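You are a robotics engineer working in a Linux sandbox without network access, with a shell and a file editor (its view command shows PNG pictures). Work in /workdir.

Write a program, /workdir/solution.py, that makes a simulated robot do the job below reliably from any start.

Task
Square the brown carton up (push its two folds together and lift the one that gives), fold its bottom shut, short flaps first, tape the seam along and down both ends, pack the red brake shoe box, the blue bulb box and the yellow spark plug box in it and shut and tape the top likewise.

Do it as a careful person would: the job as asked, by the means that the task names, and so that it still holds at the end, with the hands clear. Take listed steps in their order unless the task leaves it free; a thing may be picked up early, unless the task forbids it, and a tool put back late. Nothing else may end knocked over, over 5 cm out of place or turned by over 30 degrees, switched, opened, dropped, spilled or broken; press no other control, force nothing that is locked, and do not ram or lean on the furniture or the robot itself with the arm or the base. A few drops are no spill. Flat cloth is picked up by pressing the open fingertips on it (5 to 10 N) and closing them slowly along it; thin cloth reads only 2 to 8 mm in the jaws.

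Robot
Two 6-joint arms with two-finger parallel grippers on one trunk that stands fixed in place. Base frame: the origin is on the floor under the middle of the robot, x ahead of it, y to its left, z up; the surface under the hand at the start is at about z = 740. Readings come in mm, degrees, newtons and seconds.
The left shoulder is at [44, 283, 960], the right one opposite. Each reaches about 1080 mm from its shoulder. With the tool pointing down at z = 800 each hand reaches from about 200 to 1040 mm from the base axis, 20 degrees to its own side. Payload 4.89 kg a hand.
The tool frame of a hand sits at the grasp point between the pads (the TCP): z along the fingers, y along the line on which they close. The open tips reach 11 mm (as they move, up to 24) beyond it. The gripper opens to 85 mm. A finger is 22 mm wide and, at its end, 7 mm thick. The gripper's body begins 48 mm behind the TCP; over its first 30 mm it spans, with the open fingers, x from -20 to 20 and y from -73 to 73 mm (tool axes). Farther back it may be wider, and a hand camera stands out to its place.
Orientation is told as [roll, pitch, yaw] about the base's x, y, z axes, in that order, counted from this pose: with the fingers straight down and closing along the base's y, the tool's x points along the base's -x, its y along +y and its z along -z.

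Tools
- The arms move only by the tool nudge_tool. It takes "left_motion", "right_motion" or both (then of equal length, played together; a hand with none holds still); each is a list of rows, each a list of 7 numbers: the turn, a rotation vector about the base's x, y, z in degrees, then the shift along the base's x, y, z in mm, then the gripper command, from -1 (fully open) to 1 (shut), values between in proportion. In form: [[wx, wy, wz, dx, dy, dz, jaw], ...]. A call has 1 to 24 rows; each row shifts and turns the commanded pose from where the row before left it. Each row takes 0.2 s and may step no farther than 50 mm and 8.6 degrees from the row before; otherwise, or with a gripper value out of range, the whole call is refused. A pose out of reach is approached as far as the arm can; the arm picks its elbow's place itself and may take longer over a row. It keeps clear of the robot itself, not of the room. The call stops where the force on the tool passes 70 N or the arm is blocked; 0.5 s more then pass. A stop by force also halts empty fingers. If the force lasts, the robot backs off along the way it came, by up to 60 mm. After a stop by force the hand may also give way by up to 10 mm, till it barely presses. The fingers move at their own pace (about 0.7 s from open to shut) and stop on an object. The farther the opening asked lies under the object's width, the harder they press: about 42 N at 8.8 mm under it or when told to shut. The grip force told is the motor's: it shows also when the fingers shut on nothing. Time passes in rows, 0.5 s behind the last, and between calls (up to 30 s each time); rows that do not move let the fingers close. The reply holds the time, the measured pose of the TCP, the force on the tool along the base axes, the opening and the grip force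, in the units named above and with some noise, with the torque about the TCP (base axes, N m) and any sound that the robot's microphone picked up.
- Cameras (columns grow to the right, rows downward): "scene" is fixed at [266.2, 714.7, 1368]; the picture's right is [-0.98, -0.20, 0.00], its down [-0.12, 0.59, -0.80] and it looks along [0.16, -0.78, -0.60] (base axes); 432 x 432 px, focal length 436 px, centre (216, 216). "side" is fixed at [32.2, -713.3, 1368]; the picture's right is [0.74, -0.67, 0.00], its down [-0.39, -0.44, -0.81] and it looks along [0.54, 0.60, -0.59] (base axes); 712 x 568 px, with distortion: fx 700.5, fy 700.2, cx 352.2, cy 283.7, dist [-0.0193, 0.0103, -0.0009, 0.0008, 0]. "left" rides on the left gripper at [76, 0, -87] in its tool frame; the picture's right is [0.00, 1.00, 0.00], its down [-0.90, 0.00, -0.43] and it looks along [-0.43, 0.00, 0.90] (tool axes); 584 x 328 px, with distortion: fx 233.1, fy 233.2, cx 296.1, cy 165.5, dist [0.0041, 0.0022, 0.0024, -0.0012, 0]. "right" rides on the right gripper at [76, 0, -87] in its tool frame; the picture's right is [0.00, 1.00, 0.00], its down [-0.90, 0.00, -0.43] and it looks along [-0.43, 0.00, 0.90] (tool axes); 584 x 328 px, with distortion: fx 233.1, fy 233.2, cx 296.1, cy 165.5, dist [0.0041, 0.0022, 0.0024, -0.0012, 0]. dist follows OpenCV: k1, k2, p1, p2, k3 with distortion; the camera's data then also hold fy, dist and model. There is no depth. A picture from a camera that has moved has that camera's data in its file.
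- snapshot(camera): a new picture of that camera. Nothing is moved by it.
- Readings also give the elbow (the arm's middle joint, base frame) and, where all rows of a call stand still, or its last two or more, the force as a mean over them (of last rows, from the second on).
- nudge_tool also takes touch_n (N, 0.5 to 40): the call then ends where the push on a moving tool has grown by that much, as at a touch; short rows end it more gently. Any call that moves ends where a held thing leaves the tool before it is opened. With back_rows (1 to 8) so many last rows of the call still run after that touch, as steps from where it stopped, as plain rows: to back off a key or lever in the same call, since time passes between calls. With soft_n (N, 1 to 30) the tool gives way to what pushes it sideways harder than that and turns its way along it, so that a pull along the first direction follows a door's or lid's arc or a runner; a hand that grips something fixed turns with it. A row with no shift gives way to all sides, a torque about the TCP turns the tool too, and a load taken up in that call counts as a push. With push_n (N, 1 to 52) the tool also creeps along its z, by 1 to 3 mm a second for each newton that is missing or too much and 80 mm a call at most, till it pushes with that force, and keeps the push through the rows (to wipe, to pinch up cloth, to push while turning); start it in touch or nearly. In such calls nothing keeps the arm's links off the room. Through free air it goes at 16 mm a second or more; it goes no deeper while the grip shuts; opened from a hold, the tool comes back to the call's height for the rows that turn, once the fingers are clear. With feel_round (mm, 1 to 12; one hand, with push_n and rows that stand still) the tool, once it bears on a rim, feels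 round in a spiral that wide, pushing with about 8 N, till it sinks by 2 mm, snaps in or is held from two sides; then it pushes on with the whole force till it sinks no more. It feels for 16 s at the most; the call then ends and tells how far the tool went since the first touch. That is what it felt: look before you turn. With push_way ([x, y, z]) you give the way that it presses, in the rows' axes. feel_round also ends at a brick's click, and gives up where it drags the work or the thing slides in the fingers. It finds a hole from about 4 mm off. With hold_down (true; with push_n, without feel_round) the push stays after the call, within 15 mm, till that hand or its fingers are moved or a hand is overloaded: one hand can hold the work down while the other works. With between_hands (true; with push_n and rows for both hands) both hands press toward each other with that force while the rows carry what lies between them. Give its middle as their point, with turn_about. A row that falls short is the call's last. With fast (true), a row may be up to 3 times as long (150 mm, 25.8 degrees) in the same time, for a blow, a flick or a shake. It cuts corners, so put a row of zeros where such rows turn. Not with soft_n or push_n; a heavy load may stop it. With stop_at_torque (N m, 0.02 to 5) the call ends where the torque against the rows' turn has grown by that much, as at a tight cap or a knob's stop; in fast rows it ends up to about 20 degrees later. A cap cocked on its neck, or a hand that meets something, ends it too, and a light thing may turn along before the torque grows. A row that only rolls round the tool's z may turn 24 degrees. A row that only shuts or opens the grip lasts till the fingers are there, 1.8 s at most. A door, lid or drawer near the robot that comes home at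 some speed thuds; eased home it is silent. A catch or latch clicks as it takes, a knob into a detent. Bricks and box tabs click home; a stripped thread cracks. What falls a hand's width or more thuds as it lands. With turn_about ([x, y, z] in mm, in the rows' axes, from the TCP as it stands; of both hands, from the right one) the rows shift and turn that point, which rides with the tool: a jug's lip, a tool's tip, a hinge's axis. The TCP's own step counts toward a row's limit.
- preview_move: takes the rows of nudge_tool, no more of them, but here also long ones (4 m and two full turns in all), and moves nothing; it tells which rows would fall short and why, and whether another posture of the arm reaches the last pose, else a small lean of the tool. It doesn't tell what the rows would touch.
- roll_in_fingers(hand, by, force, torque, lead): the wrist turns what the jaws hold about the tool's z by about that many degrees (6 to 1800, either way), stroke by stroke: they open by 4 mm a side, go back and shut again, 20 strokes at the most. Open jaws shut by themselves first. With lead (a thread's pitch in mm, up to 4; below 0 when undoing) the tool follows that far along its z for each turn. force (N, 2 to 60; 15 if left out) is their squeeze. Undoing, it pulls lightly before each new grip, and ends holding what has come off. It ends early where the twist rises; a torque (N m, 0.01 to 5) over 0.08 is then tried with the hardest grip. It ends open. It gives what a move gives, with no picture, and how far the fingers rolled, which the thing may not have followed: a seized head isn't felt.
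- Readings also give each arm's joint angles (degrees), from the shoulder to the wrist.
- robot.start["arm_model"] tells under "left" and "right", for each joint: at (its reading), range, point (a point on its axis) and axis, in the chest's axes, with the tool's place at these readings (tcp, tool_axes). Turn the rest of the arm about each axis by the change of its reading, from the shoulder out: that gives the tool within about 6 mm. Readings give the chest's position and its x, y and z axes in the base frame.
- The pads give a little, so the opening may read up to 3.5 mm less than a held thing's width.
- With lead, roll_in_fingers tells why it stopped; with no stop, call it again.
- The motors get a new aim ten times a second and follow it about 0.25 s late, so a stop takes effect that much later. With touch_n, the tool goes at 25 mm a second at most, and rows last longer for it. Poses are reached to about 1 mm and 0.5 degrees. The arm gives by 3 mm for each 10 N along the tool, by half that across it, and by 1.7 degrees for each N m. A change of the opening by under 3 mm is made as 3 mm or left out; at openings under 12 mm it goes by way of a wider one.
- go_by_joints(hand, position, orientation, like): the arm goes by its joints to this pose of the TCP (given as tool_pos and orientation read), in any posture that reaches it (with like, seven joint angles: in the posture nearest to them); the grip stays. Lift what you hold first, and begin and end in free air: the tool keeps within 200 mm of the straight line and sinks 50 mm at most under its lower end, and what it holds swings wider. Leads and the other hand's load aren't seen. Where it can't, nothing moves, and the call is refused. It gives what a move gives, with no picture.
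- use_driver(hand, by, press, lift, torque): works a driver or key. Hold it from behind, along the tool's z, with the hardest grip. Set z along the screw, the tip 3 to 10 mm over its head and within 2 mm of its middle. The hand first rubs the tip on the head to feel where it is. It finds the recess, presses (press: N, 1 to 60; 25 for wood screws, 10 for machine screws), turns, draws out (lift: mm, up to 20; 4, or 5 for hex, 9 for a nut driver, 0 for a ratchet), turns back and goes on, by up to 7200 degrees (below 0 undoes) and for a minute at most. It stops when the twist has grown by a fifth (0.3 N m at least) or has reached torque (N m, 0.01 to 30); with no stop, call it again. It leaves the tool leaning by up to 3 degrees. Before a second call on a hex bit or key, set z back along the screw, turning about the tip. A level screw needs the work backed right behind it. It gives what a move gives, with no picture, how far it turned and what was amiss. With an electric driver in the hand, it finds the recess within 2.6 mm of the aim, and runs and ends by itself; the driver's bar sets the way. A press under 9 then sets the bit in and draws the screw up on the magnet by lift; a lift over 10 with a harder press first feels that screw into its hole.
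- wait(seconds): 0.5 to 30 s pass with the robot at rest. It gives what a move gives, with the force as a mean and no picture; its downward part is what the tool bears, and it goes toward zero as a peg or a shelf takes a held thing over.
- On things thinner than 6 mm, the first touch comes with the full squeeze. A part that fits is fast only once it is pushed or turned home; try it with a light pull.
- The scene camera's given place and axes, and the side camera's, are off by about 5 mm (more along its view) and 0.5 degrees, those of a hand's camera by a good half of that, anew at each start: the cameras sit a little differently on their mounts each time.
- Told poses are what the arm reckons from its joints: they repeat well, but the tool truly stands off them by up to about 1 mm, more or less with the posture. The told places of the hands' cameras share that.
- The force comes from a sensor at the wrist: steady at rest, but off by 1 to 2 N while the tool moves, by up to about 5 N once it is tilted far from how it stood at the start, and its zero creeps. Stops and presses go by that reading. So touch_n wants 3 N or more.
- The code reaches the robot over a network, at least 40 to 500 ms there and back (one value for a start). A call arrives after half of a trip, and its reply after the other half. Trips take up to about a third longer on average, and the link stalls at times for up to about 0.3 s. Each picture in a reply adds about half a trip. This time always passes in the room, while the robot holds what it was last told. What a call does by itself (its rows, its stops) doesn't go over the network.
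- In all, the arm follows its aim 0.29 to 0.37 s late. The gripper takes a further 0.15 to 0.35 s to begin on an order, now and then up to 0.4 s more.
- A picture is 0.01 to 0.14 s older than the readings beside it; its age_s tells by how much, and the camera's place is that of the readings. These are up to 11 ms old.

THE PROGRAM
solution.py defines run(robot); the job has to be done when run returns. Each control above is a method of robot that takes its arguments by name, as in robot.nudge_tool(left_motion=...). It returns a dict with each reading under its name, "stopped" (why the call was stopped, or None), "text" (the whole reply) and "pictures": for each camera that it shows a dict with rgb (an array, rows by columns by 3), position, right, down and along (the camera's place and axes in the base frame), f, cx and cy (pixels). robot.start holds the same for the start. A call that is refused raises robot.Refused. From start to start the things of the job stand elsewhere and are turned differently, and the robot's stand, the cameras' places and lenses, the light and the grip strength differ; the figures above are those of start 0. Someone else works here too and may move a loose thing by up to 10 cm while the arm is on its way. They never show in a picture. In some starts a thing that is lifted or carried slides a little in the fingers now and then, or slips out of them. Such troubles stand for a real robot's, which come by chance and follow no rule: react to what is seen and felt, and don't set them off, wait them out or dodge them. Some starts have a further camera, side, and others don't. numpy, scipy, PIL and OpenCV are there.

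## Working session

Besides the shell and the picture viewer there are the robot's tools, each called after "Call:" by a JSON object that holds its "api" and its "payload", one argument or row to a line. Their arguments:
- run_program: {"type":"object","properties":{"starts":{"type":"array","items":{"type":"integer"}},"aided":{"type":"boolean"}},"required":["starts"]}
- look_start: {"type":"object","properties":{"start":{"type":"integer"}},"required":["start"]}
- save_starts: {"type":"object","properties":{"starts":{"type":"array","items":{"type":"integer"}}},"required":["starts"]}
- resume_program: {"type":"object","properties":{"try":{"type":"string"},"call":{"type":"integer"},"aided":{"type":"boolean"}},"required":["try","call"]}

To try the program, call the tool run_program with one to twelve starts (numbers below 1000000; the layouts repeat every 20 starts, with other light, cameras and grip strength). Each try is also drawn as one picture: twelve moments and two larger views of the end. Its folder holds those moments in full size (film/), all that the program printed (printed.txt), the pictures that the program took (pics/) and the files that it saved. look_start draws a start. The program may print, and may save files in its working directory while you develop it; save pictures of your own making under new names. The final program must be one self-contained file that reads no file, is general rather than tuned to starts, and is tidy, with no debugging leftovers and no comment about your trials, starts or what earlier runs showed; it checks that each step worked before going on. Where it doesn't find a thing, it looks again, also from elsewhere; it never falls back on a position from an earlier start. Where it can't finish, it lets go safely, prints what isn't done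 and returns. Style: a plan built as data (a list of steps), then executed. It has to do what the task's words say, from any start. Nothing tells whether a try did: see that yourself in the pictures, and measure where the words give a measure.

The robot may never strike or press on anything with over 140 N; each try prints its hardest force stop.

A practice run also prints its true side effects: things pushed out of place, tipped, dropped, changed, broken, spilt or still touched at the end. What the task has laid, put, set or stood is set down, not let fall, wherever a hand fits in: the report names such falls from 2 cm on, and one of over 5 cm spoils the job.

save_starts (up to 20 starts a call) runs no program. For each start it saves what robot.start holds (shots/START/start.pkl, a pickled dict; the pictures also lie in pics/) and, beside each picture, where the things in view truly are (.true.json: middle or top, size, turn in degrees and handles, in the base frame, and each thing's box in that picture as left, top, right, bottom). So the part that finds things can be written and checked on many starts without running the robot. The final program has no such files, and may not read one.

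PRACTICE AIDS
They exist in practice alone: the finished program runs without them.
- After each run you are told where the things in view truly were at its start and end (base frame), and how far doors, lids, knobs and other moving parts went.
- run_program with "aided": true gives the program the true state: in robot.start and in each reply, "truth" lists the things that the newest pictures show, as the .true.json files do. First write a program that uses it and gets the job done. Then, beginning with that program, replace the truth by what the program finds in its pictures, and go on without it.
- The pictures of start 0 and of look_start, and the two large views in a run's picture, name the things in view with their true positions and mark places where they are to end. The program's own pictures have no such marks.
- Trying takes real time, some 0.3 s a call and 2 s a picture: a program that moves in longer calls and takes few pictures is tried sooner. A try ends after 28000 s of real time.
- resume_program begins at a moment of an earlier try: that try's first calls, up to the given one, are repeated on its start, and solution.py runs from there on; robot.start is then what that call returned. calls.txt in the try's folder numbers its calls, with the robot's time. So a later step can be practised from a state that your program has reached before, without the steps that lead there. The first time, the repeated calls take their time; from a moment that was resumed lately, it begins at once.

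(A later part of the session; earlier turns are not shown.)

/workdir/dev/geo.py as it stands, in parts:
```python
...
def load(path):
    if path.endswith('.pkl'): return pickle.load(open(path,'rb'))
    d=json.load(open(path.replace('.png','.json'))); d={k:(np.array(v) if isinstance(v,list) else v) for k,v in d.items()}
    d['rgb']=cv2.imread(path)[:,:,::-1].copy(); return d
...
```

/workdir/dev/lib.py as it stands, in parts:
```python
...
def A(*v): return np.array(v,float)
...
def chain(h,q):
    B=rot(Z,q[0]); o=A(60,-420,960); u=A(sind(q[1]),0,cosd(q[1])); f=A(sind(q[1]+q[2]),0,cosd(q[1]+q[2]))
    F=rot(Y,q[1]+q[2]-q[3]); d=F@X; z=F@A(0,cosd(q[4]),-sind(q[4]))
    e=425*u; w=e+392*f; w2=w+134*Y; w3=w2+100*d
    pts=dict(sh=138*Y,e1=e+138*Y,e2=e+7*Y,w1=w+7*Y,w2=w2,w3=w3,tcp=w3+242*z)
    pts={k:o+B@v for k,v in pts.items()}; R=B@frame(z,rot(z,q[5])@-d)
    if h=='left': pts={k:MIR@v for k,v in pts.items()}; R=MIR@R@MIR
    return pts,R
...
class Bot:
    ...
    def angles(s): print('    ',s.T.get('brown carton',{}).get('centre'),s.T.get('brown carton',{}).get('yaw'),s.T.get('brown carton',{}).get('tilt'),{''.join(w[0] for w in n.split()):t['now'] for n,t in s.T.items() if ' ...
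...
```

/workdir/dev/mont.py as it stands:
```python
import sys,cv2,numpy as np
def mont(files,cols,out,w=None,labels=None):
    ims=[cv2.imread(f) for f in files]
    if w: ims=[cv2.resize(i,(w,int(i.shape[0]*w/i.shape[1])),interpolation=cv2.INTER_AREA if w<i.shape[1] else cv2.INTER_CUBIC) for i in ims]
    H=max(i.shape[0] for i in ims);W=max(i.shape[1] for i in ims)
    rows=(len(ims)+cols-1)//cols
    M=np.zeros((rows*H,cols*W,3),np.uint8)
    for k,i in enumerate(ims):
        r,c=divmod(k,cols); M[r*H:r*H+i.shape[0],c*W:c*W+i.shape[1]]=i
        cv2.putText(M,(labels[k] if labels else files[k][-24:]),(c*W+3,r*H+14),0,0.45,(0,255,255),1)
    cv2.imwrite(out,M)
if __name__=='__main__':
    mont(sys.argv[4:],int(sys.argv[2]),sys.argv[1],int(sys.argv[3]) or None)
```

View /tmp/m.png

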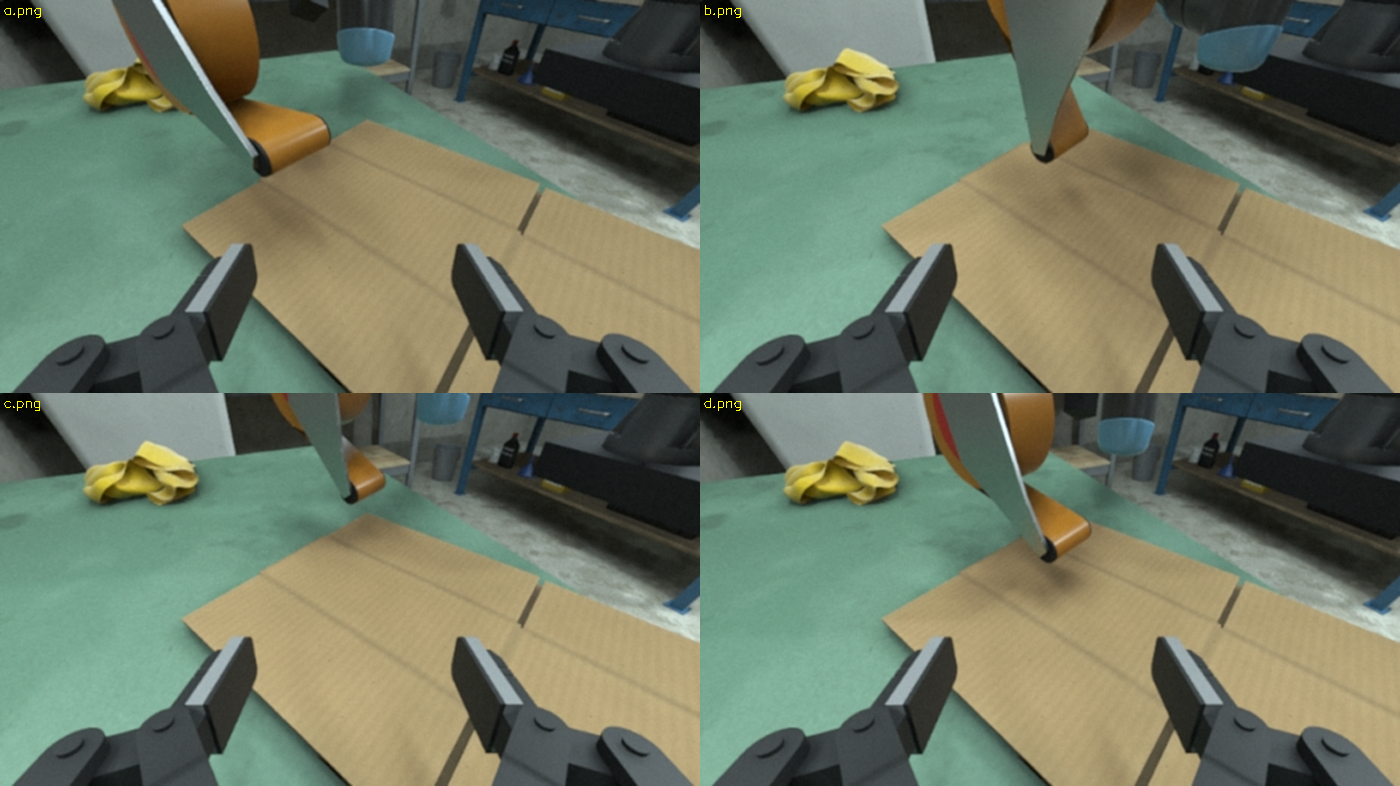

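```bash
cd /workdir
python3 - <<'EOF'
import pickle,numpy as np
for s in range(20):
    d=pickle.load(open(f'shots/{s}/start.pkl','rb'))
    print(s,[(c,np.round(p['position']).tolist(),np.round(p['along'],2).tolist(),p['rgb'].shape[:2],round(p['f'])) for c,p in d['pictures'].items() if c in('scene','side')])
EOF
ls runs/010_start15/film | head -20
```

```text
0 [('scene', [266.0, 715.0, 1368.0], [0.16, -0.78, -0.6], (432, 432), 436), ('side', [32.0, -713.0, 1368.0], [0.54, 0.6, -0.59], (568, 712), 700)]
1 [('scene', [106.0, 407.0, 1628.0], [0.29, -0.55, -0.79], (432, 432), 412), ('side', [152.0, -814.0, 1469.0], [0.26, 0.67, -0.7], (568, 712), 557)]
2 [('scene', [194.0, -687.0, 1398.0], [0.45, 0.58, -0.67], (432, 432), 436), ('side', [554.0, 850.0, 1594.0], [0.14, -0.76, -0.64], (568, 712), 749)]
3 [('scene', [249.0, -736.0, 1506.0], [0.19, 0.62, -0.76], (432, 432), 363), ('side', [339.0, 399.0, 1637.0], [0.06, -0.52, -0.85], (568, 712), 662)]
4 [('scene', [141.0, -792.0, 1400.0], [0.38, 0.64, -0.67], (432, 432), 508), ('side', [307.0, -135.0, 1769.0], [0.07, 0.0, -1.0], (568, 712), 509)]
5 [('scene', [186.0, 389.0, 1614.0], [0.28, -0.55, -0.79], (432, 432), 428), ('side', [144.0, -1191.0, 2131.0], [0.26, 0.6, -0.75], (568, 712), 749)]
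6 [('scene', [355.0, -1200.0, 2144.0], [0.09, 0.61, -0.79], (432, 432), 594), ('side', [136.0, -71.0, 1777.0], [0.35, -0.03, -0.94], (568, 712), 721)]
7 [('scene', [256.0, -625.0, 1534.0], [0.22, 0.58, -0.79], (432, 432), 457), ('side', [106.0, -1160.0, 2037.0], [0.21, 0.64, -0.74], (568, 712), 749)]
8 [('scene', [281.0, 394.0, 1656.0], [0.21, -0.48, -0.85], (432, 432), 362), ('side', [-199.0, -1371.0, 1750.0], [0.42, 0.71, -0.56], (568, 712), 749)]
9 [('scene', [27.0, -706.0, 1412.0], [0.55, 0.53, -0.65], (432, 432), 478), ('side', [347.0, 818.0, 1613.0], [0.09, -0.74, -0.67], (568, 712), 749)]
10 [('scene', [324.0, -846.0, 1387.0], [0.17, 0.74, -0.65], (432, 432), 394), ('side', [-195.0, 258.0, 1387.0], [0.67, -0.44, -0.6], (568, 712), 633)]
11 [('scene', [164.0, -764.0, 1492.0], [0.37, 0.58, -0.73], (432, 432), 469), ('side', [344.0, 812.0, 1719.0], [0.1, -0.71, -0.7], (568, 712), 749)]
12 [('scene', [42.0, -665.0, 1459.0], [0.5, 0.51, -0.7], (432, 432), 431), ('side', [212.0, 373.0, 1630.0], [0.23, -0.51, -0.82], (568, 712), 588)]
13 [('scene', [164.0, 661.0, 1351.0], [0.2, -0.8, -0.57], (432, 432), 461), ('side', [274.0, -844.0, 1351.0], [0.15, 0.79, -0.59], (568, 712), 579)]
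14 [('scene', [38.0, -1039.0, 1680.0], [0.35, 0.64, -0.69], (432, 432), 561), ('side', [-260.0, -1693.0, 2221.0], [0.36, 0.69, -0.62], (568, 712), 749)]
15 [('scene', [111.0, -822.0, 1405.0], [0.42, 0.68, -0.6], (432, 432), 479), ('side', [209.0, 589.0, 1404.0], [0.33, -0.67, -0.67], (568, 712), 749)]
16 [('scene', [278.0, -746.0, 1394.0], [0.26, 0.77, -0.59], (432, 432), 388), ('side', [77.0, 691.0, 1394.0], [0.38, -0.72, -0.58], (568, 712), 703)]
17 [('scene', [-113.0, 257.0, 1574.0], [0.53, -0.44, -0.73], (432, 432), 511), ('side', [-553.0, 508.0, 2127.0], [0.62, -0.3, -0.73], (568, 712), 749)]
18 [('scene', [144.0, 324.0, 1585.0], [0.26, -0.48, -0.84], (432, 432), 430), ('side', [256.0, 865.0, 2168.0], [0.1, -0.56, -0.82], (568, 712), 749)]
19 [('scene', [227.0, -903.0, 1781.0], [0.23, 0.63, -0.74], (432, 432), 585), ('side', [310.0, -79.0, 1784.0], [0.1, 0.03, -0.99], (568, 712), 526)]
00_0s.png
01_5s.png
02_13s.png
03_19s.png
04_27s.png
05_34s.png
06_34s.png
07_34s.png
08_38s.png
09_64s.png
10_64s.png
11_64s.png
```

View /workdir/runs/014_start2/film.png

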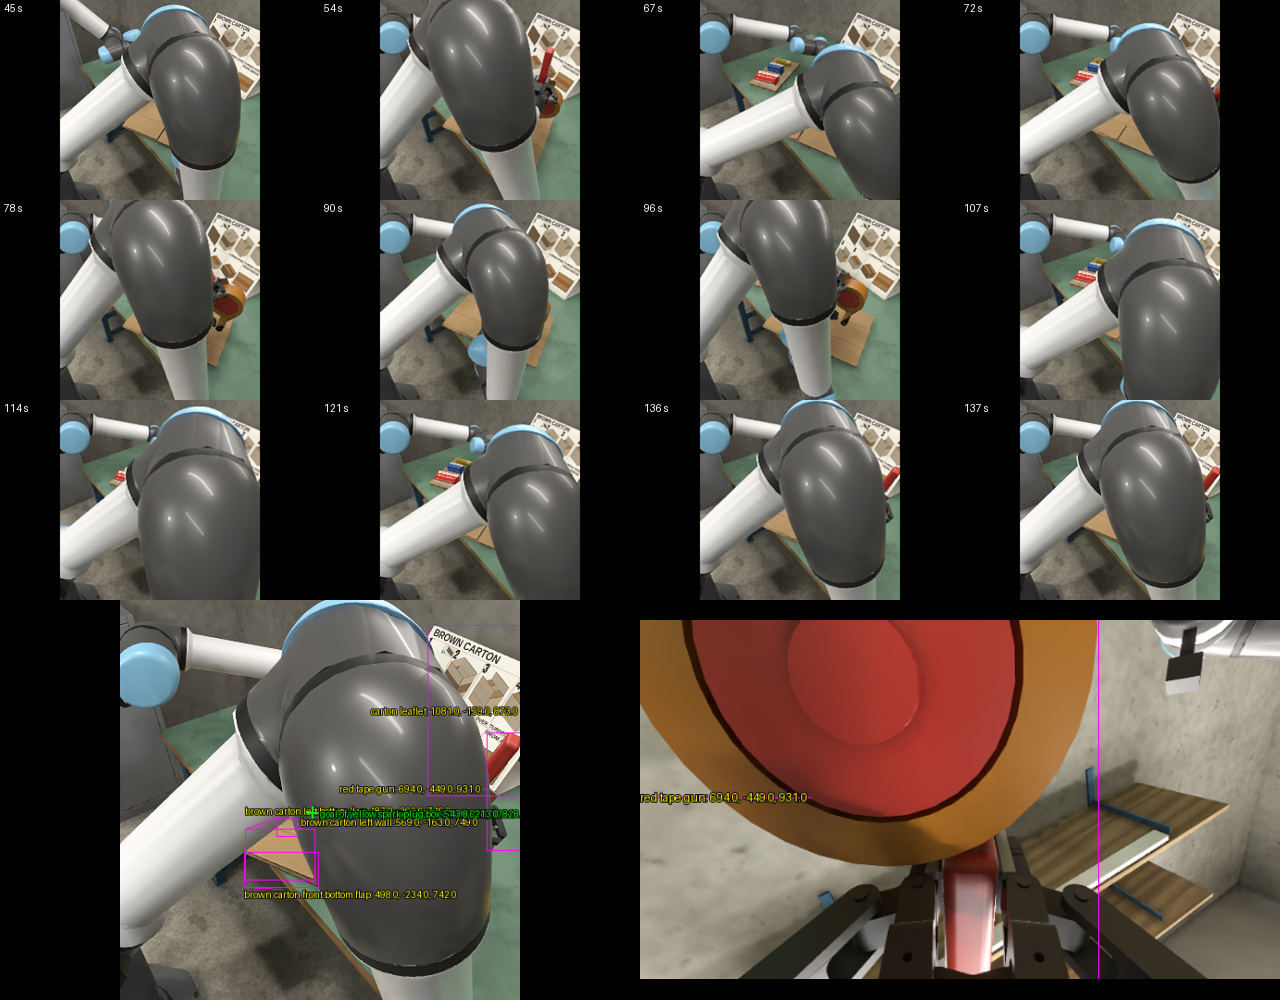

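```bash
cd /workdir && python3 dev/mont.py /tmp/m.png 2 712 shots/14/pics/000_side.png shots/17/pics/000_side.png shots/8/pics/000_side.png shots/18/pics/000_side.png
```

```text
(no output)
```

View /tmp/m.png

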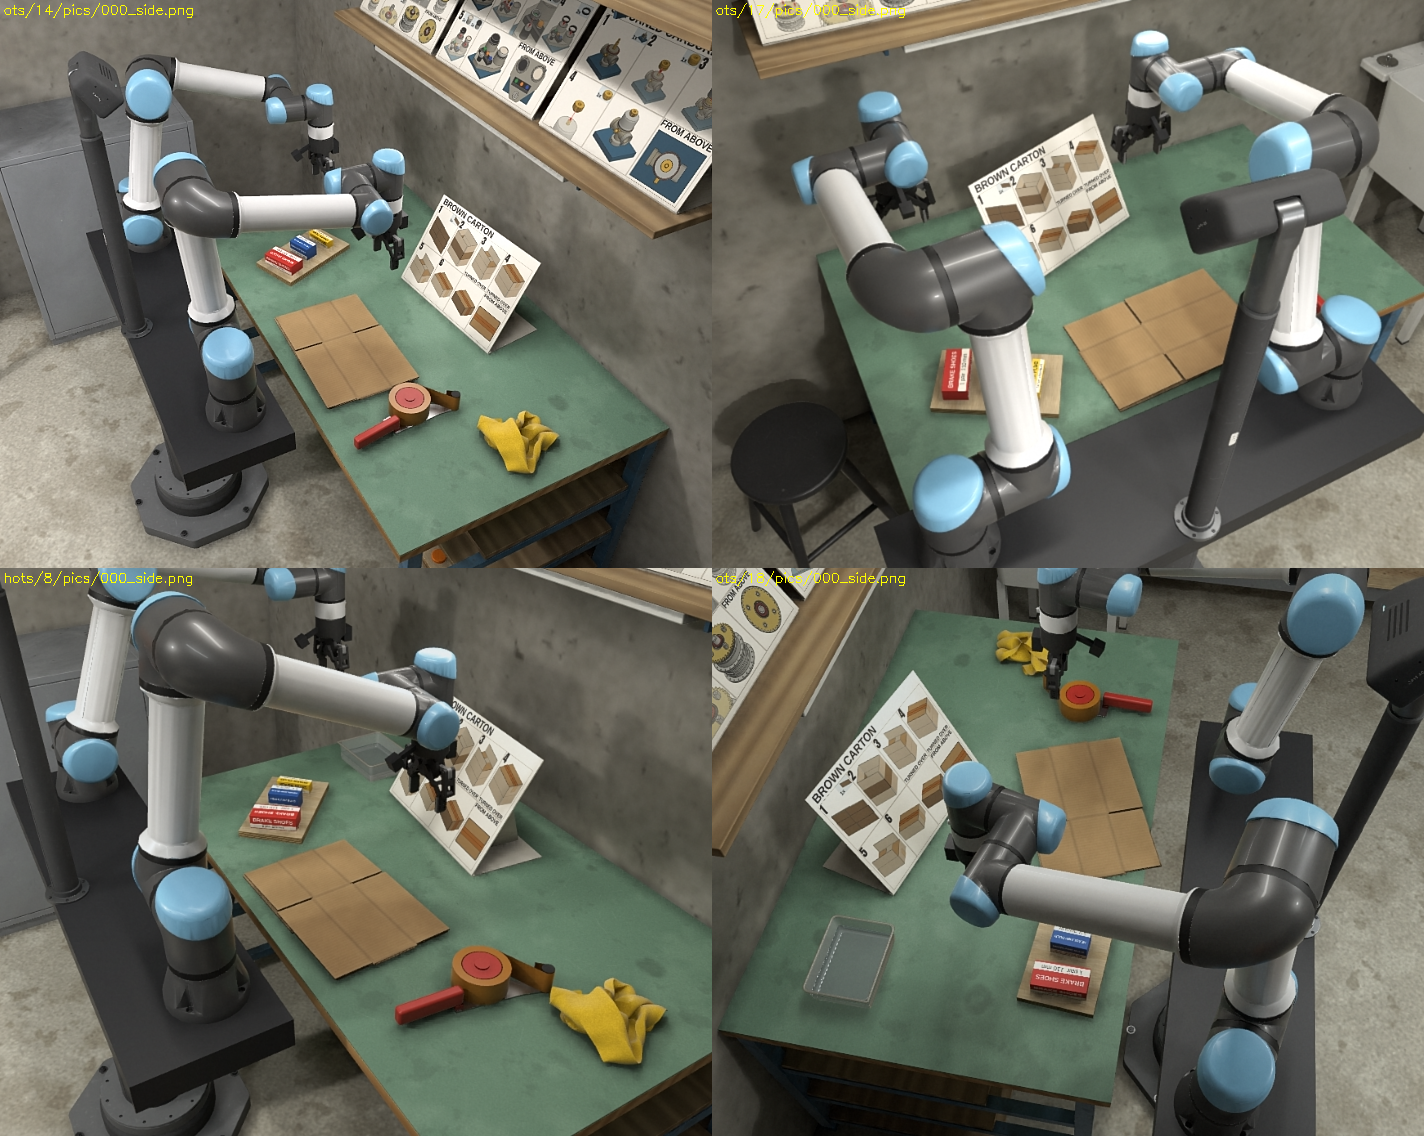

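```bash
cd /workdir && cat >> dev/geo.py <<'EOF'
def ray(pic,uv):
    K=np.array([[pic['f'],0,pic['cx']],[0,pic.get('fy',pic['f']),pic['cy']],[0,0,1.]])
    n=cv2.undistortPoints(np.array([[uv]],float),K,np.array(pic.get('dist',[0]*5),float))[0,0]
    d=np.array(pic['along'])+n[0]*np.array(pic['right'])+n[1]*np.array(pic['down']); return np.array(pic['position']),d/np.linalg.norm(d)
def tri(*obs):
    M=np.zeros((3,3));b=np.zeros(3)
    for pic,uv in obs:
        o,d=ray(pic,uv); Q=np.eye(3)-np.outer(d,d); M+=Q; b+=Q@o
    return np.linalg.solve(M,b)
def onz(pic,uv,z):
    o,d=ray(pic,uv); return o+d*(z-o[2])/d[2]
EOF
python3 - <<'EOF'
import sys; sys.path.insert(0,'dev')
from geo import *
P={s:load(f'shots/{s}/start.pkl')['pictures']['side'] for s in (14,17,8,18)}
print('mast base',tri((P[14],(137,327)),(P[17],(485,520)),(P[8],(65,322))).round())
H=tri((P[14],(95,88)),(P[17],(550,210)));print('head',H.round())
print('head ends',onz(P[17],(472,228),H[2]).round(),onz(P[17],(630,190),H[2]).round())
print('neck',tri((P[14],(88,135)),(P[17],(546,300))).round())
for uv in [(185,475),(295,435),(88,235)]: print('plate',onz(P[14],uv,797).round())
for uv in [(402,555),(668,428),(225,272)]: print('table14',onz(P[14],uv,740).round())
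for uv in [(106,256),(540,125),(712,280)]: print('table17',onz(P[17],uv,740).round())
for uv in [(10,460),(396,530),(465,72),(208,42)]: print('table18',onz(P[18],uv,740).round())
for z in (1400,1500,1600,1700): print('shelf',z,onz(P[14],(337,15),z).round(),onz(P[14],(655,235),z).round(),onz(P[18],(0,290),z).round(),onz(P[18],(175,10),z).round())
EOF
```

```text
mast base [-87.   2. 798.]
head [ -43.  -15. 1518.]
head ends [ -19.   87. 1518.] [ -47. -132. 1518.]
neck [ -83.   -4. 1403.]
plate [-114. -564.  797.]
plate [ 161. -572.  797.]
plate [-108.  520.  797.]
table14 [ 249. -941.  740.]
table14 [1034. -943.  740.]
table14 [249. 194. 740.]
table17 [996. 473. 740.]
table17 [ 979. -908.  740.]
table17 [ 224. -900.  740.]
table18 [1033.  436.  740.]
table18 [251. 432. 740.]
table18 [ 249. -905.  740.]
table18 [1022. -904.  740.]
shelf 1400 [ 794.  461. 1400.] [ 793. -914. 1400.] [ 783.  428. 1400.] [ 747. -158. 1400.]
shelf 1500 [ 666.  199. 1500.] [  665. -1009.  1500.] [ 715.  485. 1500.] [ 683.  -25. 1500.]
shelf 1600 [ 538.  -63. 1600.] [  537. -1104.  1600.] [ 646.  542. 1600.] [ 619.  108. 1600.]
shelf 1700 [ 409. -326. 1700.] [  409. -1198.  1700.] [ 577.  599. 1700.] [ 556.  241. 1700.]
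```

```bash
cd /workdir
cat > dev/core.py <<'EOF'
import cv2
import numpy as np
from scipy import ndimage, optimize
from scipy.spatial.transform import Rotation

X, Y, Z = np.eye(3)
HANDS = ('left', 'right')
OTHER = {'left': 'right', 'right': 'left'}
TABLE = 740.0


# ---------------------------------------------------------------- geometry

def vec(*v):
    return np.array(v, float)


def unit(v):
    v = np.asarray(v, float)
    return v / np.linalg.norm(v, axis=-1, keepdims=True)


def sind(a):
    return np.sin(np.radians(a))


def cosd(a):
    return np.cos(np.radians(a))


def wrap(a, mid=0.0, period=360.0):
    return (a - mid + period / 2) % period - period / 2 + mid


def heading(a):
    return vec(cosd(a), sind(a), 0)


def bearing(v):
    return np.degrees(np.arctan2(v[1], v[0]))


def cross(a, b):
    return a[..., [1, 2, 0]] * b[..., [2, 0, 1]] - a[..., [2, 0, 1]] * b[..., [1, 2, 0]]


def rot(axis, degrees):
    x, y, z = unit(axis)
    K = np.array([[0, -z, y], [z, 0, -x], [-y, x, 0]])
    return np.eye(3) + sind(degrees) * K + (1 - cosd(degrees)) * K @ K


def pose(p=(0, 0, 0), R=np.eye(3)):
    T = np.eye(4)
    T[:3, :3], T[:3, 3] = R, p
    return T


def flat_pose(x, y, yaw, z=TABLE):
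    return pose((x, y, z), rot(Z, yaw))


def aim(p, z, x):
    """The pose at p with its z along z and its x as near as can be to x."""
    z = unit(z)
    x = unit(x - z * (x @ z))
    return pose(p, np.column_stack([x, cross(z, x), z]))


def shifted(T, d):
    return pose(T[:3, 3] + d, T[:3, :3])


def place(T, points):
    return np.asarray(points, float) @ T[:3, :3].T + T[:3, 3]


def inv(T):
    return np.linalg.inv(T)


def turn_between(A, B):
    return Rotation.from_matrix(B[:3, :3] @ A[:3, :3].T).as_rotvec(degrees=True)


def blend(A, B, t):
    R = Rotation.from_rotvec(turn_between(A, B) * t, degrees=True).as_matrix()
    return pose(A[:3, 3] + (B[:3, 3] - A[:3, 3]) * t, R @ A[:3, :3])


def apart(A, B):
    """Distance in mm and angle in degrees between two poses."""
    return np.linalg.norm(A[:3, 3] - B[:3, 3]), np.linalg.norm(turn_between(A, B))


def yaw_of(T):
    return bearing(T[:3, 0])


# ---------------------------------------------------------------- the arms

SHOULDER = vec(60, -420, 960)
UPPER_ARM, FOREARM, SIDE_STEP, WRIST, HAND = 425.0, 392.0, 134.0, 100.0, 242.0
JOINT_RANGE = np.array([[-160, 160], [-88, 105], [14, 158], [-60, 266], [16, 150], [-170, 170]], float)
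MIRROR = np.diag([1.0, -1.0, 1.0, 1.0])
LENS = pose((76, 0, -87), rot(Y, -25.53))


def joints_for(hand, T):
    """Joint angles (elbow up) for an array of tool poses; nan where out of reach."""
    T = MIRROR @ T @ MIRROR if hand == 'left' else np.asarray(T)
    x, z = T[..., :3, 0], T[..., :3, 2]
    w = T[..., :3, 3] - HAND * z - SHOULDER
    with np.errstate(invalid='ignore', divide='ignore'):
        q1 = np.arctan2(w[..., 1], w[..., 0]) - np.arcsin(SIDE_STEP / np.hypot(w[..., 0], w[..., 1]))
        out = np.stack([np.cos(q1), np.sin(q1), 0 * q1], -1)
        side = cross(Z, out)
        q5 = np.arccos((z * side).sum(-1))
        d = unit(cross(z, side))
        far, high = ((w - WRIST * d) * out).sum(-1), (w - WRIST * d)[..., 2]
        q3 = np.arccos((far ** 2 + high ** 2 - UPPER_ARM ** 2 - FOREARM ** 2) / (2 * UPPER_ARM * FOREARM))
        q2 = np.arctan2(far, high) - np.arctan2(FOREARM * np.sin(q3), UPPER_ARM + FOREARM * np.cos(q3))
        q4 = q2 + q3 + np.arctan2(d[..., 2], (d * out).sum(-1))
        q6 = np.arctan2((cross(x, d) * z).sum(-1), -(d * x).sum(-1))
    return wrap(np.degrees(np.stack([q1, q2, q3, q4, q5, q6], -1)), JOINT_RANGE.mean(1))


def skeleton(hand, q):
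    """The tool poses and the link spheres (centres, radii) for an array of joint angles."""
    q1, q2, q3, q4, q5, q6 = np.radians(q).T[:, :, None]
    out = np.cos(q1) * X + np.sin(q1) * Y
    side = cross(Z, out)
    elbow = SHOULDER + UPPER_ARM * (np.sin(q2) * out + np.cos(q2) * Z)
    wrist = elbow + FOREARM * (np.sin(q2 + q3) * out + np.cos(q2 + q3) * Z)
    d = np.cos(q2 + q3 - q4) * out - np.sin(q2 + q3 - q4) * Z
    z = np.cos(q5) * side + np.sin(q5) * cross(side, d)
    x = -np.cos(q6) * d - np.sin(q6) * cross(z, d)
    knee = wrist + SIDE_STEP * side
    hub = knee + WRIST * d
    T = np.tile(np.eye(4), (len(q), 1, 1))
    T[:, :3] = np.stack([x, cross(z, x), z, hub + HAND * z], -1)
    foot = SHOULDER + 0 * out
    links = [(foot - 100 * Z, foot + 20 * Z, 66, 2), (foot + 138 * side, elbow + 138 * side, 62, 7),
             (elbow + 70 * side, elbow + 20 * side, 60, 2), (elbow + 7 * side, wrist + 7 * side, 46, 8),
             (wrist - 8 * side, knee, 43, 4), (knee - 18 * d, hub, 43, 3), (hub - 16 * z, hub + 135 * z, 43, 5)]
    centres = np.stack([a + (b - a) * t for a, b, _, n in links for t in np.linspace(0, 1, n)], 1)
    radii = np.concatenate([[r] * n for _, _, r, n in links])
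    if hand == 'left':
        return MIRROR @ T @ MIRROR, centres * vec(1, -1, 1), radii
    return T, centres, radii


def tip_length(width):
    """How far the fingertips reach beyond the TCP at an opening."""
    return np.sqrt(56.8 ** 2 - (width / 2 - 5.44) ** 2) - 32.2


def hand_spheres(width):
    """Rows of x, y, z, radius in the tool frame: palm, knuckles, camera and cable box."""
    y = 24 + width / 3
    return np.array([(0, 0, -66, 24), (0, y, -56, 20), (0, -y, -56, 20), (0, 28, -82, 22), (0, -28, -82, 22),
                     (84, 0, -100, 26), (52, 0, -122, 18), (-48, 0, -110, 22)], float)


def finger_spheres(width):
    tip = tip_length(width)
    return np.array([(0, s * (width / 2 + y), tip - back, r) for s in (-1, 1)
                     for y, back, r in ((3, 9, 9), (5, 28, 11), (13, 48, 14))], float)


class Block:
    """A box-shaped obstacle: the pose of its middle and its half sizes."""

    def __init__(self, T, half):
        self.T, self.half = T, np.asarray(half, float)

    def distance(self, points):
        d = np.abs((points - self.T[:3, 3]) @ self.T[:3, :3]) - self.half
        return np.linalg.norm(np.maximum(d, 0), axis=-1) + np.minimum(d.max(-1), 0)


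TRUNK = {'plate': Block(pose((25, 0, 700)), (140, 572, 97)),
         'mast': Block(pose((-87, 0, 1150)), (32, 32, 360)),
         'head': Block(pose((-40, 0, 1520)), (60, 125, 60))}
TABLE_TOP = Block(pose((700, 0, TABLE - 100)), (540, 1200, 100))


def arm_spheres(hand, q, extra):
    """Link spheres followed by the spheres `extra`, which ride on the tool."""
    T, centres, radii = skeleton(hand, q)
    riding = np.einsum('nij,kj->nki', T[:, :3, :3], extra[:, :3]) + T[:, None, :3, 3]
    return np.concatenate([centres, riding], 1), np.concatenate([radii, extra[:, 3]])


def gap(a, b):
    """The least gap between two sets of spheres, for each moment."""
    d = np.linalg.norm(a[0][:, :, None] - b[0][:, None], axis=-1) - a[1][:, None] - b[1]
    return d.min((1, 2))


def clearances(hand, q, extra, blocks):
    """For each row of joint angles, the room in mm to each block, to the arm itself and to the joints' stops."""
    centres, radii = arm_spheres(hand, q, extra)
    room = {name: (b.distance(centres[:, 3:]) - radii[3:]).min(1) for name, b in {**TRUNK, **blocks}.items()}

    def part(first, last=None):
        return centres[:, first:last], radii[first:last]

    room['itself'] = np.minimum(gap(part(0, 8), part(19)), gap(part(9, 19), part(29))) + 12
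    room['joints'] = 30 + 8 * np.minimum(q - JOINT_RANGE[:, 0], JOINT_RANGE[:, 1] - q).min(1)
    return {name: np.nan_to_num(r, nan=-999.0) for name, r in room.items()}
EOF
python3 - <<'EOF'
import sys,pickle; sys.path.insert(0,'dev')
import lib, core, numpy as np, time
from core import *
rng=np.random.default_rng(0)
q=rng.uniform(JOINT_RANGE[:,0]*0.5,JOINT_RANGE[:,1]*0.6,(200,6)); q[:,4]=rng.uniform(20,150,200); q[:,1]=rng.uniform(10,60,200); q[:,2]=rng.uniform(40,110,200)
for h in HANDS:
    T,c,r=skeleton(h,q); e=[]
    for i in range(len(q)):
        p,R=lib.chain(h,q[i]); e.append(max(np.abs(p['tcp']-T[i,:3,3]).max(),np.abs(R-T[i,:3,:3]).max()))
    print(h,max(e),np.nanmax(np.abs(joints_for(h,T)-q)))
t=time.time(); R=clearances('left',q,hand_spheres(85),{'t':TABLE_TOP}); print(time.time()-t,{k:np.percentile(v,[5,50]).round() for k,v in R.items()})
EOF
```

```text
left 4.547473508864641e-13 9.947598300641403e-14
right 4.547473508864641e-13 9.947598300641403e-14
0.007824182510375977 {'plate': array([ 31., 158.]), 'mast': array([-18., 206.]), 'head': array([ 79., 246.]), 't': array([-19., 222.]), 'itself': array([-11., 110.]), 'joints': array([ 66., 278.])}
```

```bash
cd /workdir && cat > dev/motion.py <<'EOF'


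# ---------------------------------------------------------------- moving

class Trouble(Exception):
    """A step did not work out."""


DOWN = np.diag([-1.0, 1.0, -1.0])
SHUT, WIDE = 0.0, 85.0


class Arms:
    """The two arms: their commanded poses, their readings, and moves that keep clear of the known things."""

    def __init__(self, robot):
        self.robot, self.read = robot, dict(robot.start)
        self.aim = {h: self.pose(h) for h in HANDS}
        self.jaw = {h: SHUT if self.read[h + '_finger_force'] > 10 else min(self.width(h), WIDE) for h in HANDS}
        self.load = {h: np.zeros((0, 4)) for h in HANDS}
        self.blocks = {'table': TABLE_TOP}
        self.random = np.random.default_rng(0)

    def pose(self, hand):
        R = Rotation.from_euler('xyz', self.read[hand + '_orientation'], degrees=True).as_matrix()
        return pose(self.read[hand + '_tool_pos'], R @ DOWN)

    def force(self, hand):
        return np.array(self.read[hand + '_wrist_force'], float)

    def torque(self, hand):
        return np.array(self.read[hand + '_wrist_torque'], float)

    def width(self, hand):
        return self.read[hand + '_grip_width']

    def wait(self, seconds=0.5):
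        self.read.update(self.robot.wait(seconds=seconds))

    def run(self, paths, step=45.0, turn=8.0, **options):
        """Play the hands' lists of poses together. False if the robot stopped early."""
        paths = {h: [p] if np.ndim(p) == 2 else list(p) for h, p in paths.items()}
        at, moments = {h: self.aim[h] for h in paths}, []
        for goals in zip(*paths.values()):
            goals = dict(zip(paths, goals))
            n = int(max(np.ceil(np.max(np.divide(apart(at[h], goals[h]), (step, turn))) - 1e-6) for h in paths))
            n = max(n, 1)
            moments += [{h: blend(at[h], goals[h], (i + 1) / n) for h in paths} for i in range(n)]
            at = goals
        for first in range(0, len(moments), 24):
            rows = {h: [] for h in paths}
            for moment in moments[first:first + 24]:
                for h, T in moment.items():
                    row = [*turn_between(self.aim[h], T), *(T - self.aim[h])[:3, 3], 1 - 2 * self.jaw[h] / WIDE]
                    rows[h].append([float(x) for x in row])
                    self.aim[h] = T
            self.read.update(self.robot.nudge_tool(**{h + '_motion': r for h, r in rows.items()}, **options))
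            if self.read['stopped']:
                self.aim.update({h: self.pose(h) for h in paths})
                return False
        return True

    def move(self, paths, **options):
        if not self.run(paths, **options):
            raise Trouble('a move was stopped: ' + self.read['stopped'])

    def shift(self, hand, d, **options):
        self.move({hand: shifted(self.aim[hand], d)}, **options)

    def touch(self, hand, d, newtons=3.0, step=4.0):
        """Go by d till something is felt. True if it was."""
        return not self.run({hand: shifted(self.aim[hand], d)}, step=step, touch_n=newtons)

    def grip(self, hand, width):
        self.jaw[hand] = width
        self.move({hand: self.aim[hand]})

    def spheres(self, hand, fingers=True):
        width = max(self.jaw[hand], self.width(hand))
        return np.vstack([hand_spheres(width)] + ([finger_spheres(width), self.load[hand]] if fingers else []))

    def room(self, hand, q):
        """Clearances of one arm at these joint angles, with the other arm where it is."""
        room = clearances(hand, q, self.spheres(hand), self.blocks)
        other = OTHER[hand]
        still = arm_spheres(other, joints_for(other, self.aim[other][None]), self.spheres(other))
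        room['arm'] = np.nan_to_num(gap(arm_spheres(hand, q, self.spheres(hand)), still), nan=999.0)
        return np.array(list(room.values()))

    def travel(self, hand, goal, margin=30.0):
        """Take a hand to a pose along a way that keeps clear of everything known."""
        ends = joints_for(hand, np.array([self.aim[hand], goal]))
        if np.isnan(ends).any():
            raise Trouble('a pose is out of reach of the %s hand' % hand)
        at_ends = self.room(hand, ends) - 4

        def line(a, b, fine):
            return np.linspace(a, b, int(np.abs((b - a) * (1.6, 1.6, 1.2, 0.8, 0.8, 0.5)).max() / fine) + 2)

        def free(a, b):
            q = line(a, b, 3.0)
            away = np.abs(q[:, None] - ends).max(-1).T
            need = np.minimum(margin, (at_ends[:, :, None] + 0.8 * away).min(1))
            return (self.room(hand, q) >= need).all()

        way = self.find_way(hand, ends, free)
        for a, b in zip(way, way[1:]):
            self.move({hand: self.thin(skeleton(hand, line(a, b, 1.0))[0])})

    def find_way(self, hand, ends, free):
        """Corners of a free way in joint space: straight, over the top, or by two growing trees."""
        start, goal = ends
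        lifted = [joints_for(hand, np.array([shifted(T, up * Z) for T in skeleton(hand, ends)[0]]))
                  for up in (70, 150, 250)]
        ways = [[start, goal]] + [[start, *q[part], goal] for q in lifted if not np.isnan(q).any()
                                  for part in ([0], [1], [0, 1])]
        for way in ways:
            if all(free(a, b) for a, b in zip(way, way[1:])):
                return way
        trees = [[[start]], [[goal]]]
        for i in range(1500):
            grown, other = trees[i % 2], trees[1 - i % 2]
            target = start + (goal - start) * self.random.random() + self.random.normal(0, 20 + i / 40, 6)
            branch = min(grown, key=lambda b: np.linalg.norm(b[-1] - target))
            tip = branch[-1] + (target - branch[-1]) * min(1, 25 / np.linalg.norm(target - branch[-1]))
            if not free(branch[-1], tip):
                continue
            grown.append(branch + [tip])
            nearest = min(other, key=lambda b: np.linalg.norm(b[-1] - tip))
            if free(nearest[-1], tip):
                way = (grown[-1] + nearest[::-1])[::-1 if i % 2 else 1]
                short = [0]
                while short[-1] < len(way) - 1:
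                    k = short[-1]
                    short.append(next(j for j in range(len(way) - 1, k, -1) if j == k + 1 or free(way[k], way[j])))
                return [way[k] for k in short]
        raise Trouble('no free way for the %s hand' % hand)

    @staticmethod
    def thin(poses):
        """As few of these closely spaced poses as one row each allows."""
        kept = [poses[0]]
        for T, following in zip(poses[1:], poses[2:]):
            distance, angle = apart(kept[-1], following)
            if distance > 44 or angle > 7.9:
                kept.append(T)
        return kept[1:] + [poses[-1]]
EOF
cat > dev/paths.py <<'EOF'


# ---------------------------------------------------------------- the carton and the gun

CARD = 3.5
LONG, SHORT, FLAP = 240.0, 170.0, 85.0
LONG_HINGE, SHORT_HINGE = 50.5, 47.0
OPEN_END, SHUT_END = LONG_HINGE + FLAP, LONG_HINGE + CARD
ROLLER, ROLLER_RADIUS = vec(239.2, -35.5, 0), 12.5
GUN_GRIP = aim((55, 0, 2), -Z, X)
GUN_SPHERES = np.array([(-42, 0, 0, 20), (-10, 0, 0, 20), (22, 0, 0, 20), (134, 25, 0, 60), (195, -15, 0, 34),
                        (228, -28, 16, 20), (228, -28, -16, 20)], float)


def fingertips(point, outward, lean, width, up=Z):
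    """The hand leaning from `up` toward `outward`, camera outside, the inner edge of both tips at `point`."""
    T = aim(point, -up * cosd(lean) - outward * sind(lean), outward)
    return T @ pose((11, 0, -tip_length(width)))


def squaring_hands(angle):
    """Hand poses at the low fold and at the rising fold, in the frame of the carton's lower long wall."""
    lean = np.clip(angle - 65, 0, 40)
    press = np.interp(angle, (8, 15, 25), (16, 8, 0))
    rise = 22 * sind(lean)
    low = vec(-121 + press + rise / np.tan(np.radians(np.clip(angle, 30, 110))) - np.interp(angle, (20, 70), (0, 3)),
              0, 1 + rise)
    if angle <= 90:
        high = vec(120 + SHORT * cosd(angle) - press + CARD * sind(angle), 0,
                   max(1, SHORT * sind(angle) - 8 - 0.3 * min(angle, 30)))
    else:
        high = vec(120 + 153 * cosd(angle) + CARD * sind(angle), 0, 153 * sind(angle) - CARD * cosd(angle))
    return fingertips(low, -X, lean, 60), fingertips(high, X, 0, 60)


def clamp_hands(C, tilt, gap_mm):
    """Hand poses on the two end walls of a carton whose middle is at C, tilted about its length."""
    along = C[:3, 0]
    up = rot(along, tilt) @ Z
    return [fingertips(C[:3, 3] + s * along * (LONG / 2 + CARD + gap_mm), s * along, 30, 70, up) for s in (-1, 1)]


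def flap_hands(rim, long_flaps, angle, gap_mm=0.0):
    """Hand poses on two facing flaps folded in by `angle`; `rim` is the middle of the long flaps' hinges."""
    axis, half, height = (Y, SHORT / 2, 0) if long_flaps else (X, LONG / 2, SHORT_HINGE - LONG_HINGE)
    radius = 60.0
    lean = np.interp(angle, (0, 60), (12, 24)) if long_flaps else np.interp(angle, (90, 135), (18, 12))
    out = half - radius * sind(angle) + (CARD + gap_mm) * cosd(angle)
    up = height + radius * cosd(angle) + (CARD + gap_mm) * sind(angle)
    return [rim @ fingertips(s * out * axis + up * Z, s * axis, lean, 50) for s in (-1, 1)]


def gun_at(rim, along, up, lean):
    """The gun's pose with its roller's axis at (along, up) from the rim's middle, rolling toward the rim's +x."""
    head = -Z * cosd(lean) + X * sind(lean)
    return rim @ aim(vec(along, 0, up), Y, head) @ pose(-ROLLER)
EOF
cat > dev/aid.py <<'EOF'


# ---------------------------------------------------------------- practice helpers
import json
def r1(v,n=1): return np.round(v,n).tolist()
class Dev(Arms):
    def __init__(s,robot):
        super().__init__(robot); s.T={}; s.take(robot.start)
    def take(s,r):
        for t in r.get('truth',[]) or []: s.T[t['name'].replace('brown carton ','')]=t
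        s.seen=[t['name'].replace('brown carton ','') for t in r.get('truth',[]) or []]
    def snap(s,c,name=None):
        r=s.robot.snapshot(camera=c); s.take(r); pic=r['pictures'][c]
        if name:
            cv2.imwrite(name+'.png',pic['rgb'][:,:,::-1])
            json.dump({**{k:(v.tolist() if isinstance(v,np.ndarray) else v) for k,v in pic.items() if k!='rgb'},'truth':r.get('truth'),'read':{k:v for k,v in s.read.items() if k.startswith(('left_','right_'))}},open(name+'.json','w'))
        return pic
    def state(s,tag,cam='side'):
        s.snap(cam,tag); c=s.T.get('brown carton',{})
        print(tag,'t=%.0f'%s.read['t'],c.get('centre'),c.get('yaw'),c.get('tilt'),'' if 'brown carton' in s.seen else 'old',{''.join(w[0] for w in n.split()):round(t['now']) for n,t in s.T.items() if 'now' in t and n in s.seen},'F',r1(s.force('left')),r1(s.force('right')))
    def things(s):
        for n,k in (('spares board','board'),('red tape gun','gun'),('carton leaflet','leaflet'),('water tub','tub')):
            if n in s.T:
                t=s.T[n]; half=np.array(t['size'])/2
                if k=='board': half[2]=31
                s.blocks[k]=Block(flat_pose(*t['centre'][:2],t['yaw'],TABLE+half[2]),half)
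    def both(s,pair,**k): s.move({'left':[p[0] for p in pair],'right':[p[1] for p in pair]},**k)
EOF
cat > dev/mk.sh <<'EOF'
#!/bin/bash
# usage: mk.sh  < experiment body
cd /workdir; cat dev/core.py dev/motion.py dev/paths.py dev/aid.py > solution.py; cat >> solution.py; python3 -m py_compile solution.py
EOF
dev/mk.sh < /dev/null; cp solution.py /tmp/S.py
cat > /tmp/scan.py <<'EOF'
import sys; sys.path.insert(0,'/tmp')
from S import *
def ev(hand,Ts,extra,blocks):
    q=joints_for(hand,np.array(Ts)); R=clearances(hand,q,extra,blocks); k=min(R,key=lambda k:R[k].min()); return R[k].min(),k
gs=np.vstack([hand_spheres(22),finger_spheres(22)])
for name,W2 in (('psi -55',-55),('psi -90',-90)):
  print(name)
  for x,y in ((400,-230),(480,-230),(560,-230),(480,-150)):
    out=[]
    for m in range(105,286,15):
        Ts=[]
        for top in (TABLE+OPEN_END+LONG_HINGE,TABLE+SHUT_END+LONG_HINGE):
            rim=flat_pose(x,y,m,top)
            for al,up,ln in ((-150,-55,10),(-136,16,10),(0,16,-20),(120,16,-45),(150,-60,W2)): Ts.append(gun_at(rim,al,up,ln)@GUN_GRIP)
        v,k=ev('right',Ts,gs,{'table':TABLE_TOP}); out.append('%d:%d%s'%(m,max(v,-99),k[0]))
    print((x,y),' '.join(out))
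print('clamp')
for x,y in ((400,-230),(480,-230),(560,-230),(480,-150)):
    out=[]
    for u in range(-165,16,15):
        P=[clamp_hands(flat_pose(x,y,u,z),t,20) for t,z in ((45,828),(-45,828),(0,900))]
        v,k=min(ev(h,[p[i] for p in P],hand_spheres(70),{'table':TABLE_TOP}) for i,h in enumerate(HANDS)); out.append('%d:%d%s'%(u,max(v,-99),k[0]))
    print((x,y),' '.join(out))
EOF
python3 /tmp/scan.py; python3 -c "
import json
for t in json.load(open('/workdir/shots/14/pics/000_side.true.json')): print(t['name'],t.get('centre'),t.get('yaw'),t.get('handles') if 'gun' in t['name'] else '')" | grep -v flap
```

```text
psi -55
(400, -230) 105:-99j 120:-99j 135:-93j 150:-99p 165:-99p 180:-99p 195:-52i 210:-34i 225:17i 240:30j 255:30j 270:30j 285:30j
(480, -230) 105:-91j 120:-68j 135:-85j 150:-99p 165:-99p 180:-71i 195:-40i 210:9i 225:30j 240:30j 255:30j 270:30j 285:30j
(560, -230) 105:-3j 120:-32j 135:-68j 150:-78j 165:-51j 180:4i 195:30j 210:-99p 225:-99p 240:-99p 255:-99p 270:-99p 285:-99p
(480, -150) 105:-64j 120:-38p 135:-96j 150:-65j 165:-90j 180:-69j 195:-31i 210:26i 225:30j 240:-99p 255:-99p 270:-99p 285:-99p
psi -90
(400, -230) 105:-99p 120:-99p 135:-99p 150:-99p 165:-99p 180:-99p 195:-55j 210:-28p 225:-3p 240:28t 255:28t 270:28t 285:28t
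(480, -230) 105:-91j 120:-99p 135:-99p 150:-99p 165:-99p 180:-99p 195:-37i 210:-4i 225:28t 240:28t 255:28t 270:28t 285:28t
(560, -230) 105:-81t 120:-66t 135:-66t 150:-78j 165:-99p 180:-23i 195:11i 210:-99p 225:-99p 240:-99p 255:-99p 270:-99p 285:-99p
(480, -150) 105:-65t 120:-99p 135:-99p 150:-99p 165:-99p 180:-99p 195:-34i 210:-15i 225:28t 240:-99p 255:-99p 270:-99p 285:-99p
clamp
(400, -230) -165:-99p -150:-99p -135:-99p -120:-99p -105:-99p -90:-58j -75:-44j -60:-4j -45:41p -30:31p -15:14m 0:-14j 15:-26j
(480, -230) -165:-99p -150:-99p -135:-99p -120:-99j -105:-95j -90:17j -75:60p -60:-11j -45:6j -30:49i -15:36m 0:-18j 15:-17j
(560, -230) -165:-99p -150:-99p -135:-99p -120:-99p -105:36j -90:74t -75:74t -60:41i -45:-33j -30:50i -15:45j 0:-21j 15:-99p
(480, -150) -165:-99p -150:-99p -135:-27i -120:-69j -105:-65j -90:4j -75:56p -60:40i -45:-11j -30:14j -15:49p 0:24j 15:-40jTraceback (most recent call last):
  File "<string>", line 3, in <module>
    for t in json.load(open('/workdir/shots/14/pics/000_side.true.json')): print(t['name'],t.get('centre'),t.get('yaw'),t.get('handles') if 'gun' in t['name'] else '')
                                                                                 ~^^^^^^^^
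TypeError: string indices must be integers, not 'str'
```

```bash
cd /workdir && python3 - <<'EOF'
import pickle,json,glob
T={}
for s in range(20):
    T[s]={}
    for f in glob.glob(f'shots/{s}/pics/*.true.json'):
        d=json.load(open(f))
        for t in (d if isinstance(d,list) else d.get('things',[])): T[s][t['name'].replace('brown carton ','')]=t
    print(s,*[(n[:8],T[s][n]['centre'][:2],T[s][n].get('yaw')) for n in ('carton leaflet','red tape gun','yellow duster') if n in T[s]])
pickle.dump(T,open('dev/truth.pkl','wb'))
EOF
```

```text
0 ('carton l', [819.0, -310.0], -111.0) ('red tape', [439.0, -561.0], -3.0)
1 ('carton l', [793.0, -309.0], -96.0) ('red tape', [441.0, -565.0], -2.0)
2 ('red tape', [667.0, -613.0], 0.0)
3 ('carton l', [836.0, -200.0], -90.0)
4 ('carton l', [772.0, -300.0], -108.0) ('red tape', [430.0, -648.0], -7.0)
5 ('carton l', [886.0, -250.0], -90.0)
6 ('carton l', [811.0, -206.0], -83.0) ('red tape', [432.0, -598.0], -9.0) ('yellow d', [609.0, -793.0], None)
7 ('carton l', [837.0, -19.0], -84.0)
8 ('carton l', [844.0, -120.0], -96.0)
9 ('carton l', [826.0, -333.0], -102.0) ('red tape', [469.0, -650.0], -4.0)
10 ('carton l', [810.0, -202.0], -78.0)
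11 ('carton l', [767.0, -201.0], -99.0) ('red tape', [389.0, -544.0], -1.0)
12 ('red tape', [461.0, -590.0], 0.0)
13
14
15
16 ('carton l', [844.0, -237.0], -101.0)
17 ('carton l', [787.0, -106.0], -71.0)
18 ('red tape', [446.0, -603.0], -4.0)
19 ('carton l', [827.0, -228.0], -103.0) ('red tape', [484.0, -594.0], 7.0)
```

```bash
cd /workdir && cat > dev/x1.py <<'EOF'
def run(robot):
    b=Dev(robot); b.snap('side'); b.things(); print({k:(r1(v.T[:2,3]),r1(yaw_of(v.T))) for k,v in b.blocks.items()})
    c=b.T['brown carton']; F=flat_pose(*c['centre'][:2],c['yaw']); u=F[:3,0]
    b.jaw={h:60. for h in HANDS}
    l,r=[F@T for T in squaring_hands(3)]
    b.travel('left',shifted(l,-28*u+60*Z)); b.travel('right',shifted(r,28*u+60*Z))
    b.both([(shifted(l,-28*u),shifted(r,28*u))],step=25); b.both([(l,r)],step=4)
    def at(a): return F@pose((np.interp(a,(25,80),(0,40)),0,0))
    b.both([[at(a)@T for T in squaring_hands(a)] for a in np.arange(6,111,3)])
    b.shift('left',-60*b.aim['left'][:3,2]-25*u); b.shift('left',200*Z)
    b.move({'right':[at(a)@squaring_hands(a)[1] for a in [*np.arange(110,138,3),*np.arange(134,95,-4)]]})
    b.move({'right':[at(a)@squaring_hands(a)[1] for a in np.arange(94,80,-3)]}); b.shift('right',u*20+30*Z)
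    b.state('squared')
    C=at(90)@pose((0,0,CARD+SHORT/2)); print('C',r1(C[:3,3]))
    b.blocks['carton']=Block(C,(135,137,90))
    b.jaw={h:70. for h in HANDS}
    for h,T in zip(HANDS,clamp_hands(C,45,35)): b.travel(h,T)
    del b.blocks['carton']
    b.wait(); f0={h:b.force(h) for h in HANDS}
    for g in (6,0,-4,-8):
        b.both([clamp_hands(C,45,g)],step=5); print(g,[r1(b.force(h)-f0[h]) for h in HANDS])
    b.state('clamped')
    G=flat_pose(470,-210,-90,TABLE+OPEN_END); path=[]
    for t in np.linspace(0,1,16):
        a=90*t; M=blend(C,G,t); M[2,3]=TABLE+(SHORT/2+CARD)*cosd(a)+OPEN_END*sind(a)+15
        path.append(clamp_hands(M,45-a,-8))
    b.both(path[:8],step=20); b.state('mid'); b.both(path[8:],step=20); b.state('turned')
    b.both([clamp_hands(G,-45,-8)],step=4); b.state('down'); b.both([clamp_hands(G,-45,5)],step=4); b.both([clamp_hands(G,-45,35)])
    b.state('stood')
EOF
dev/mk.sh < dev/x1.py
```

```text
(no output)
```

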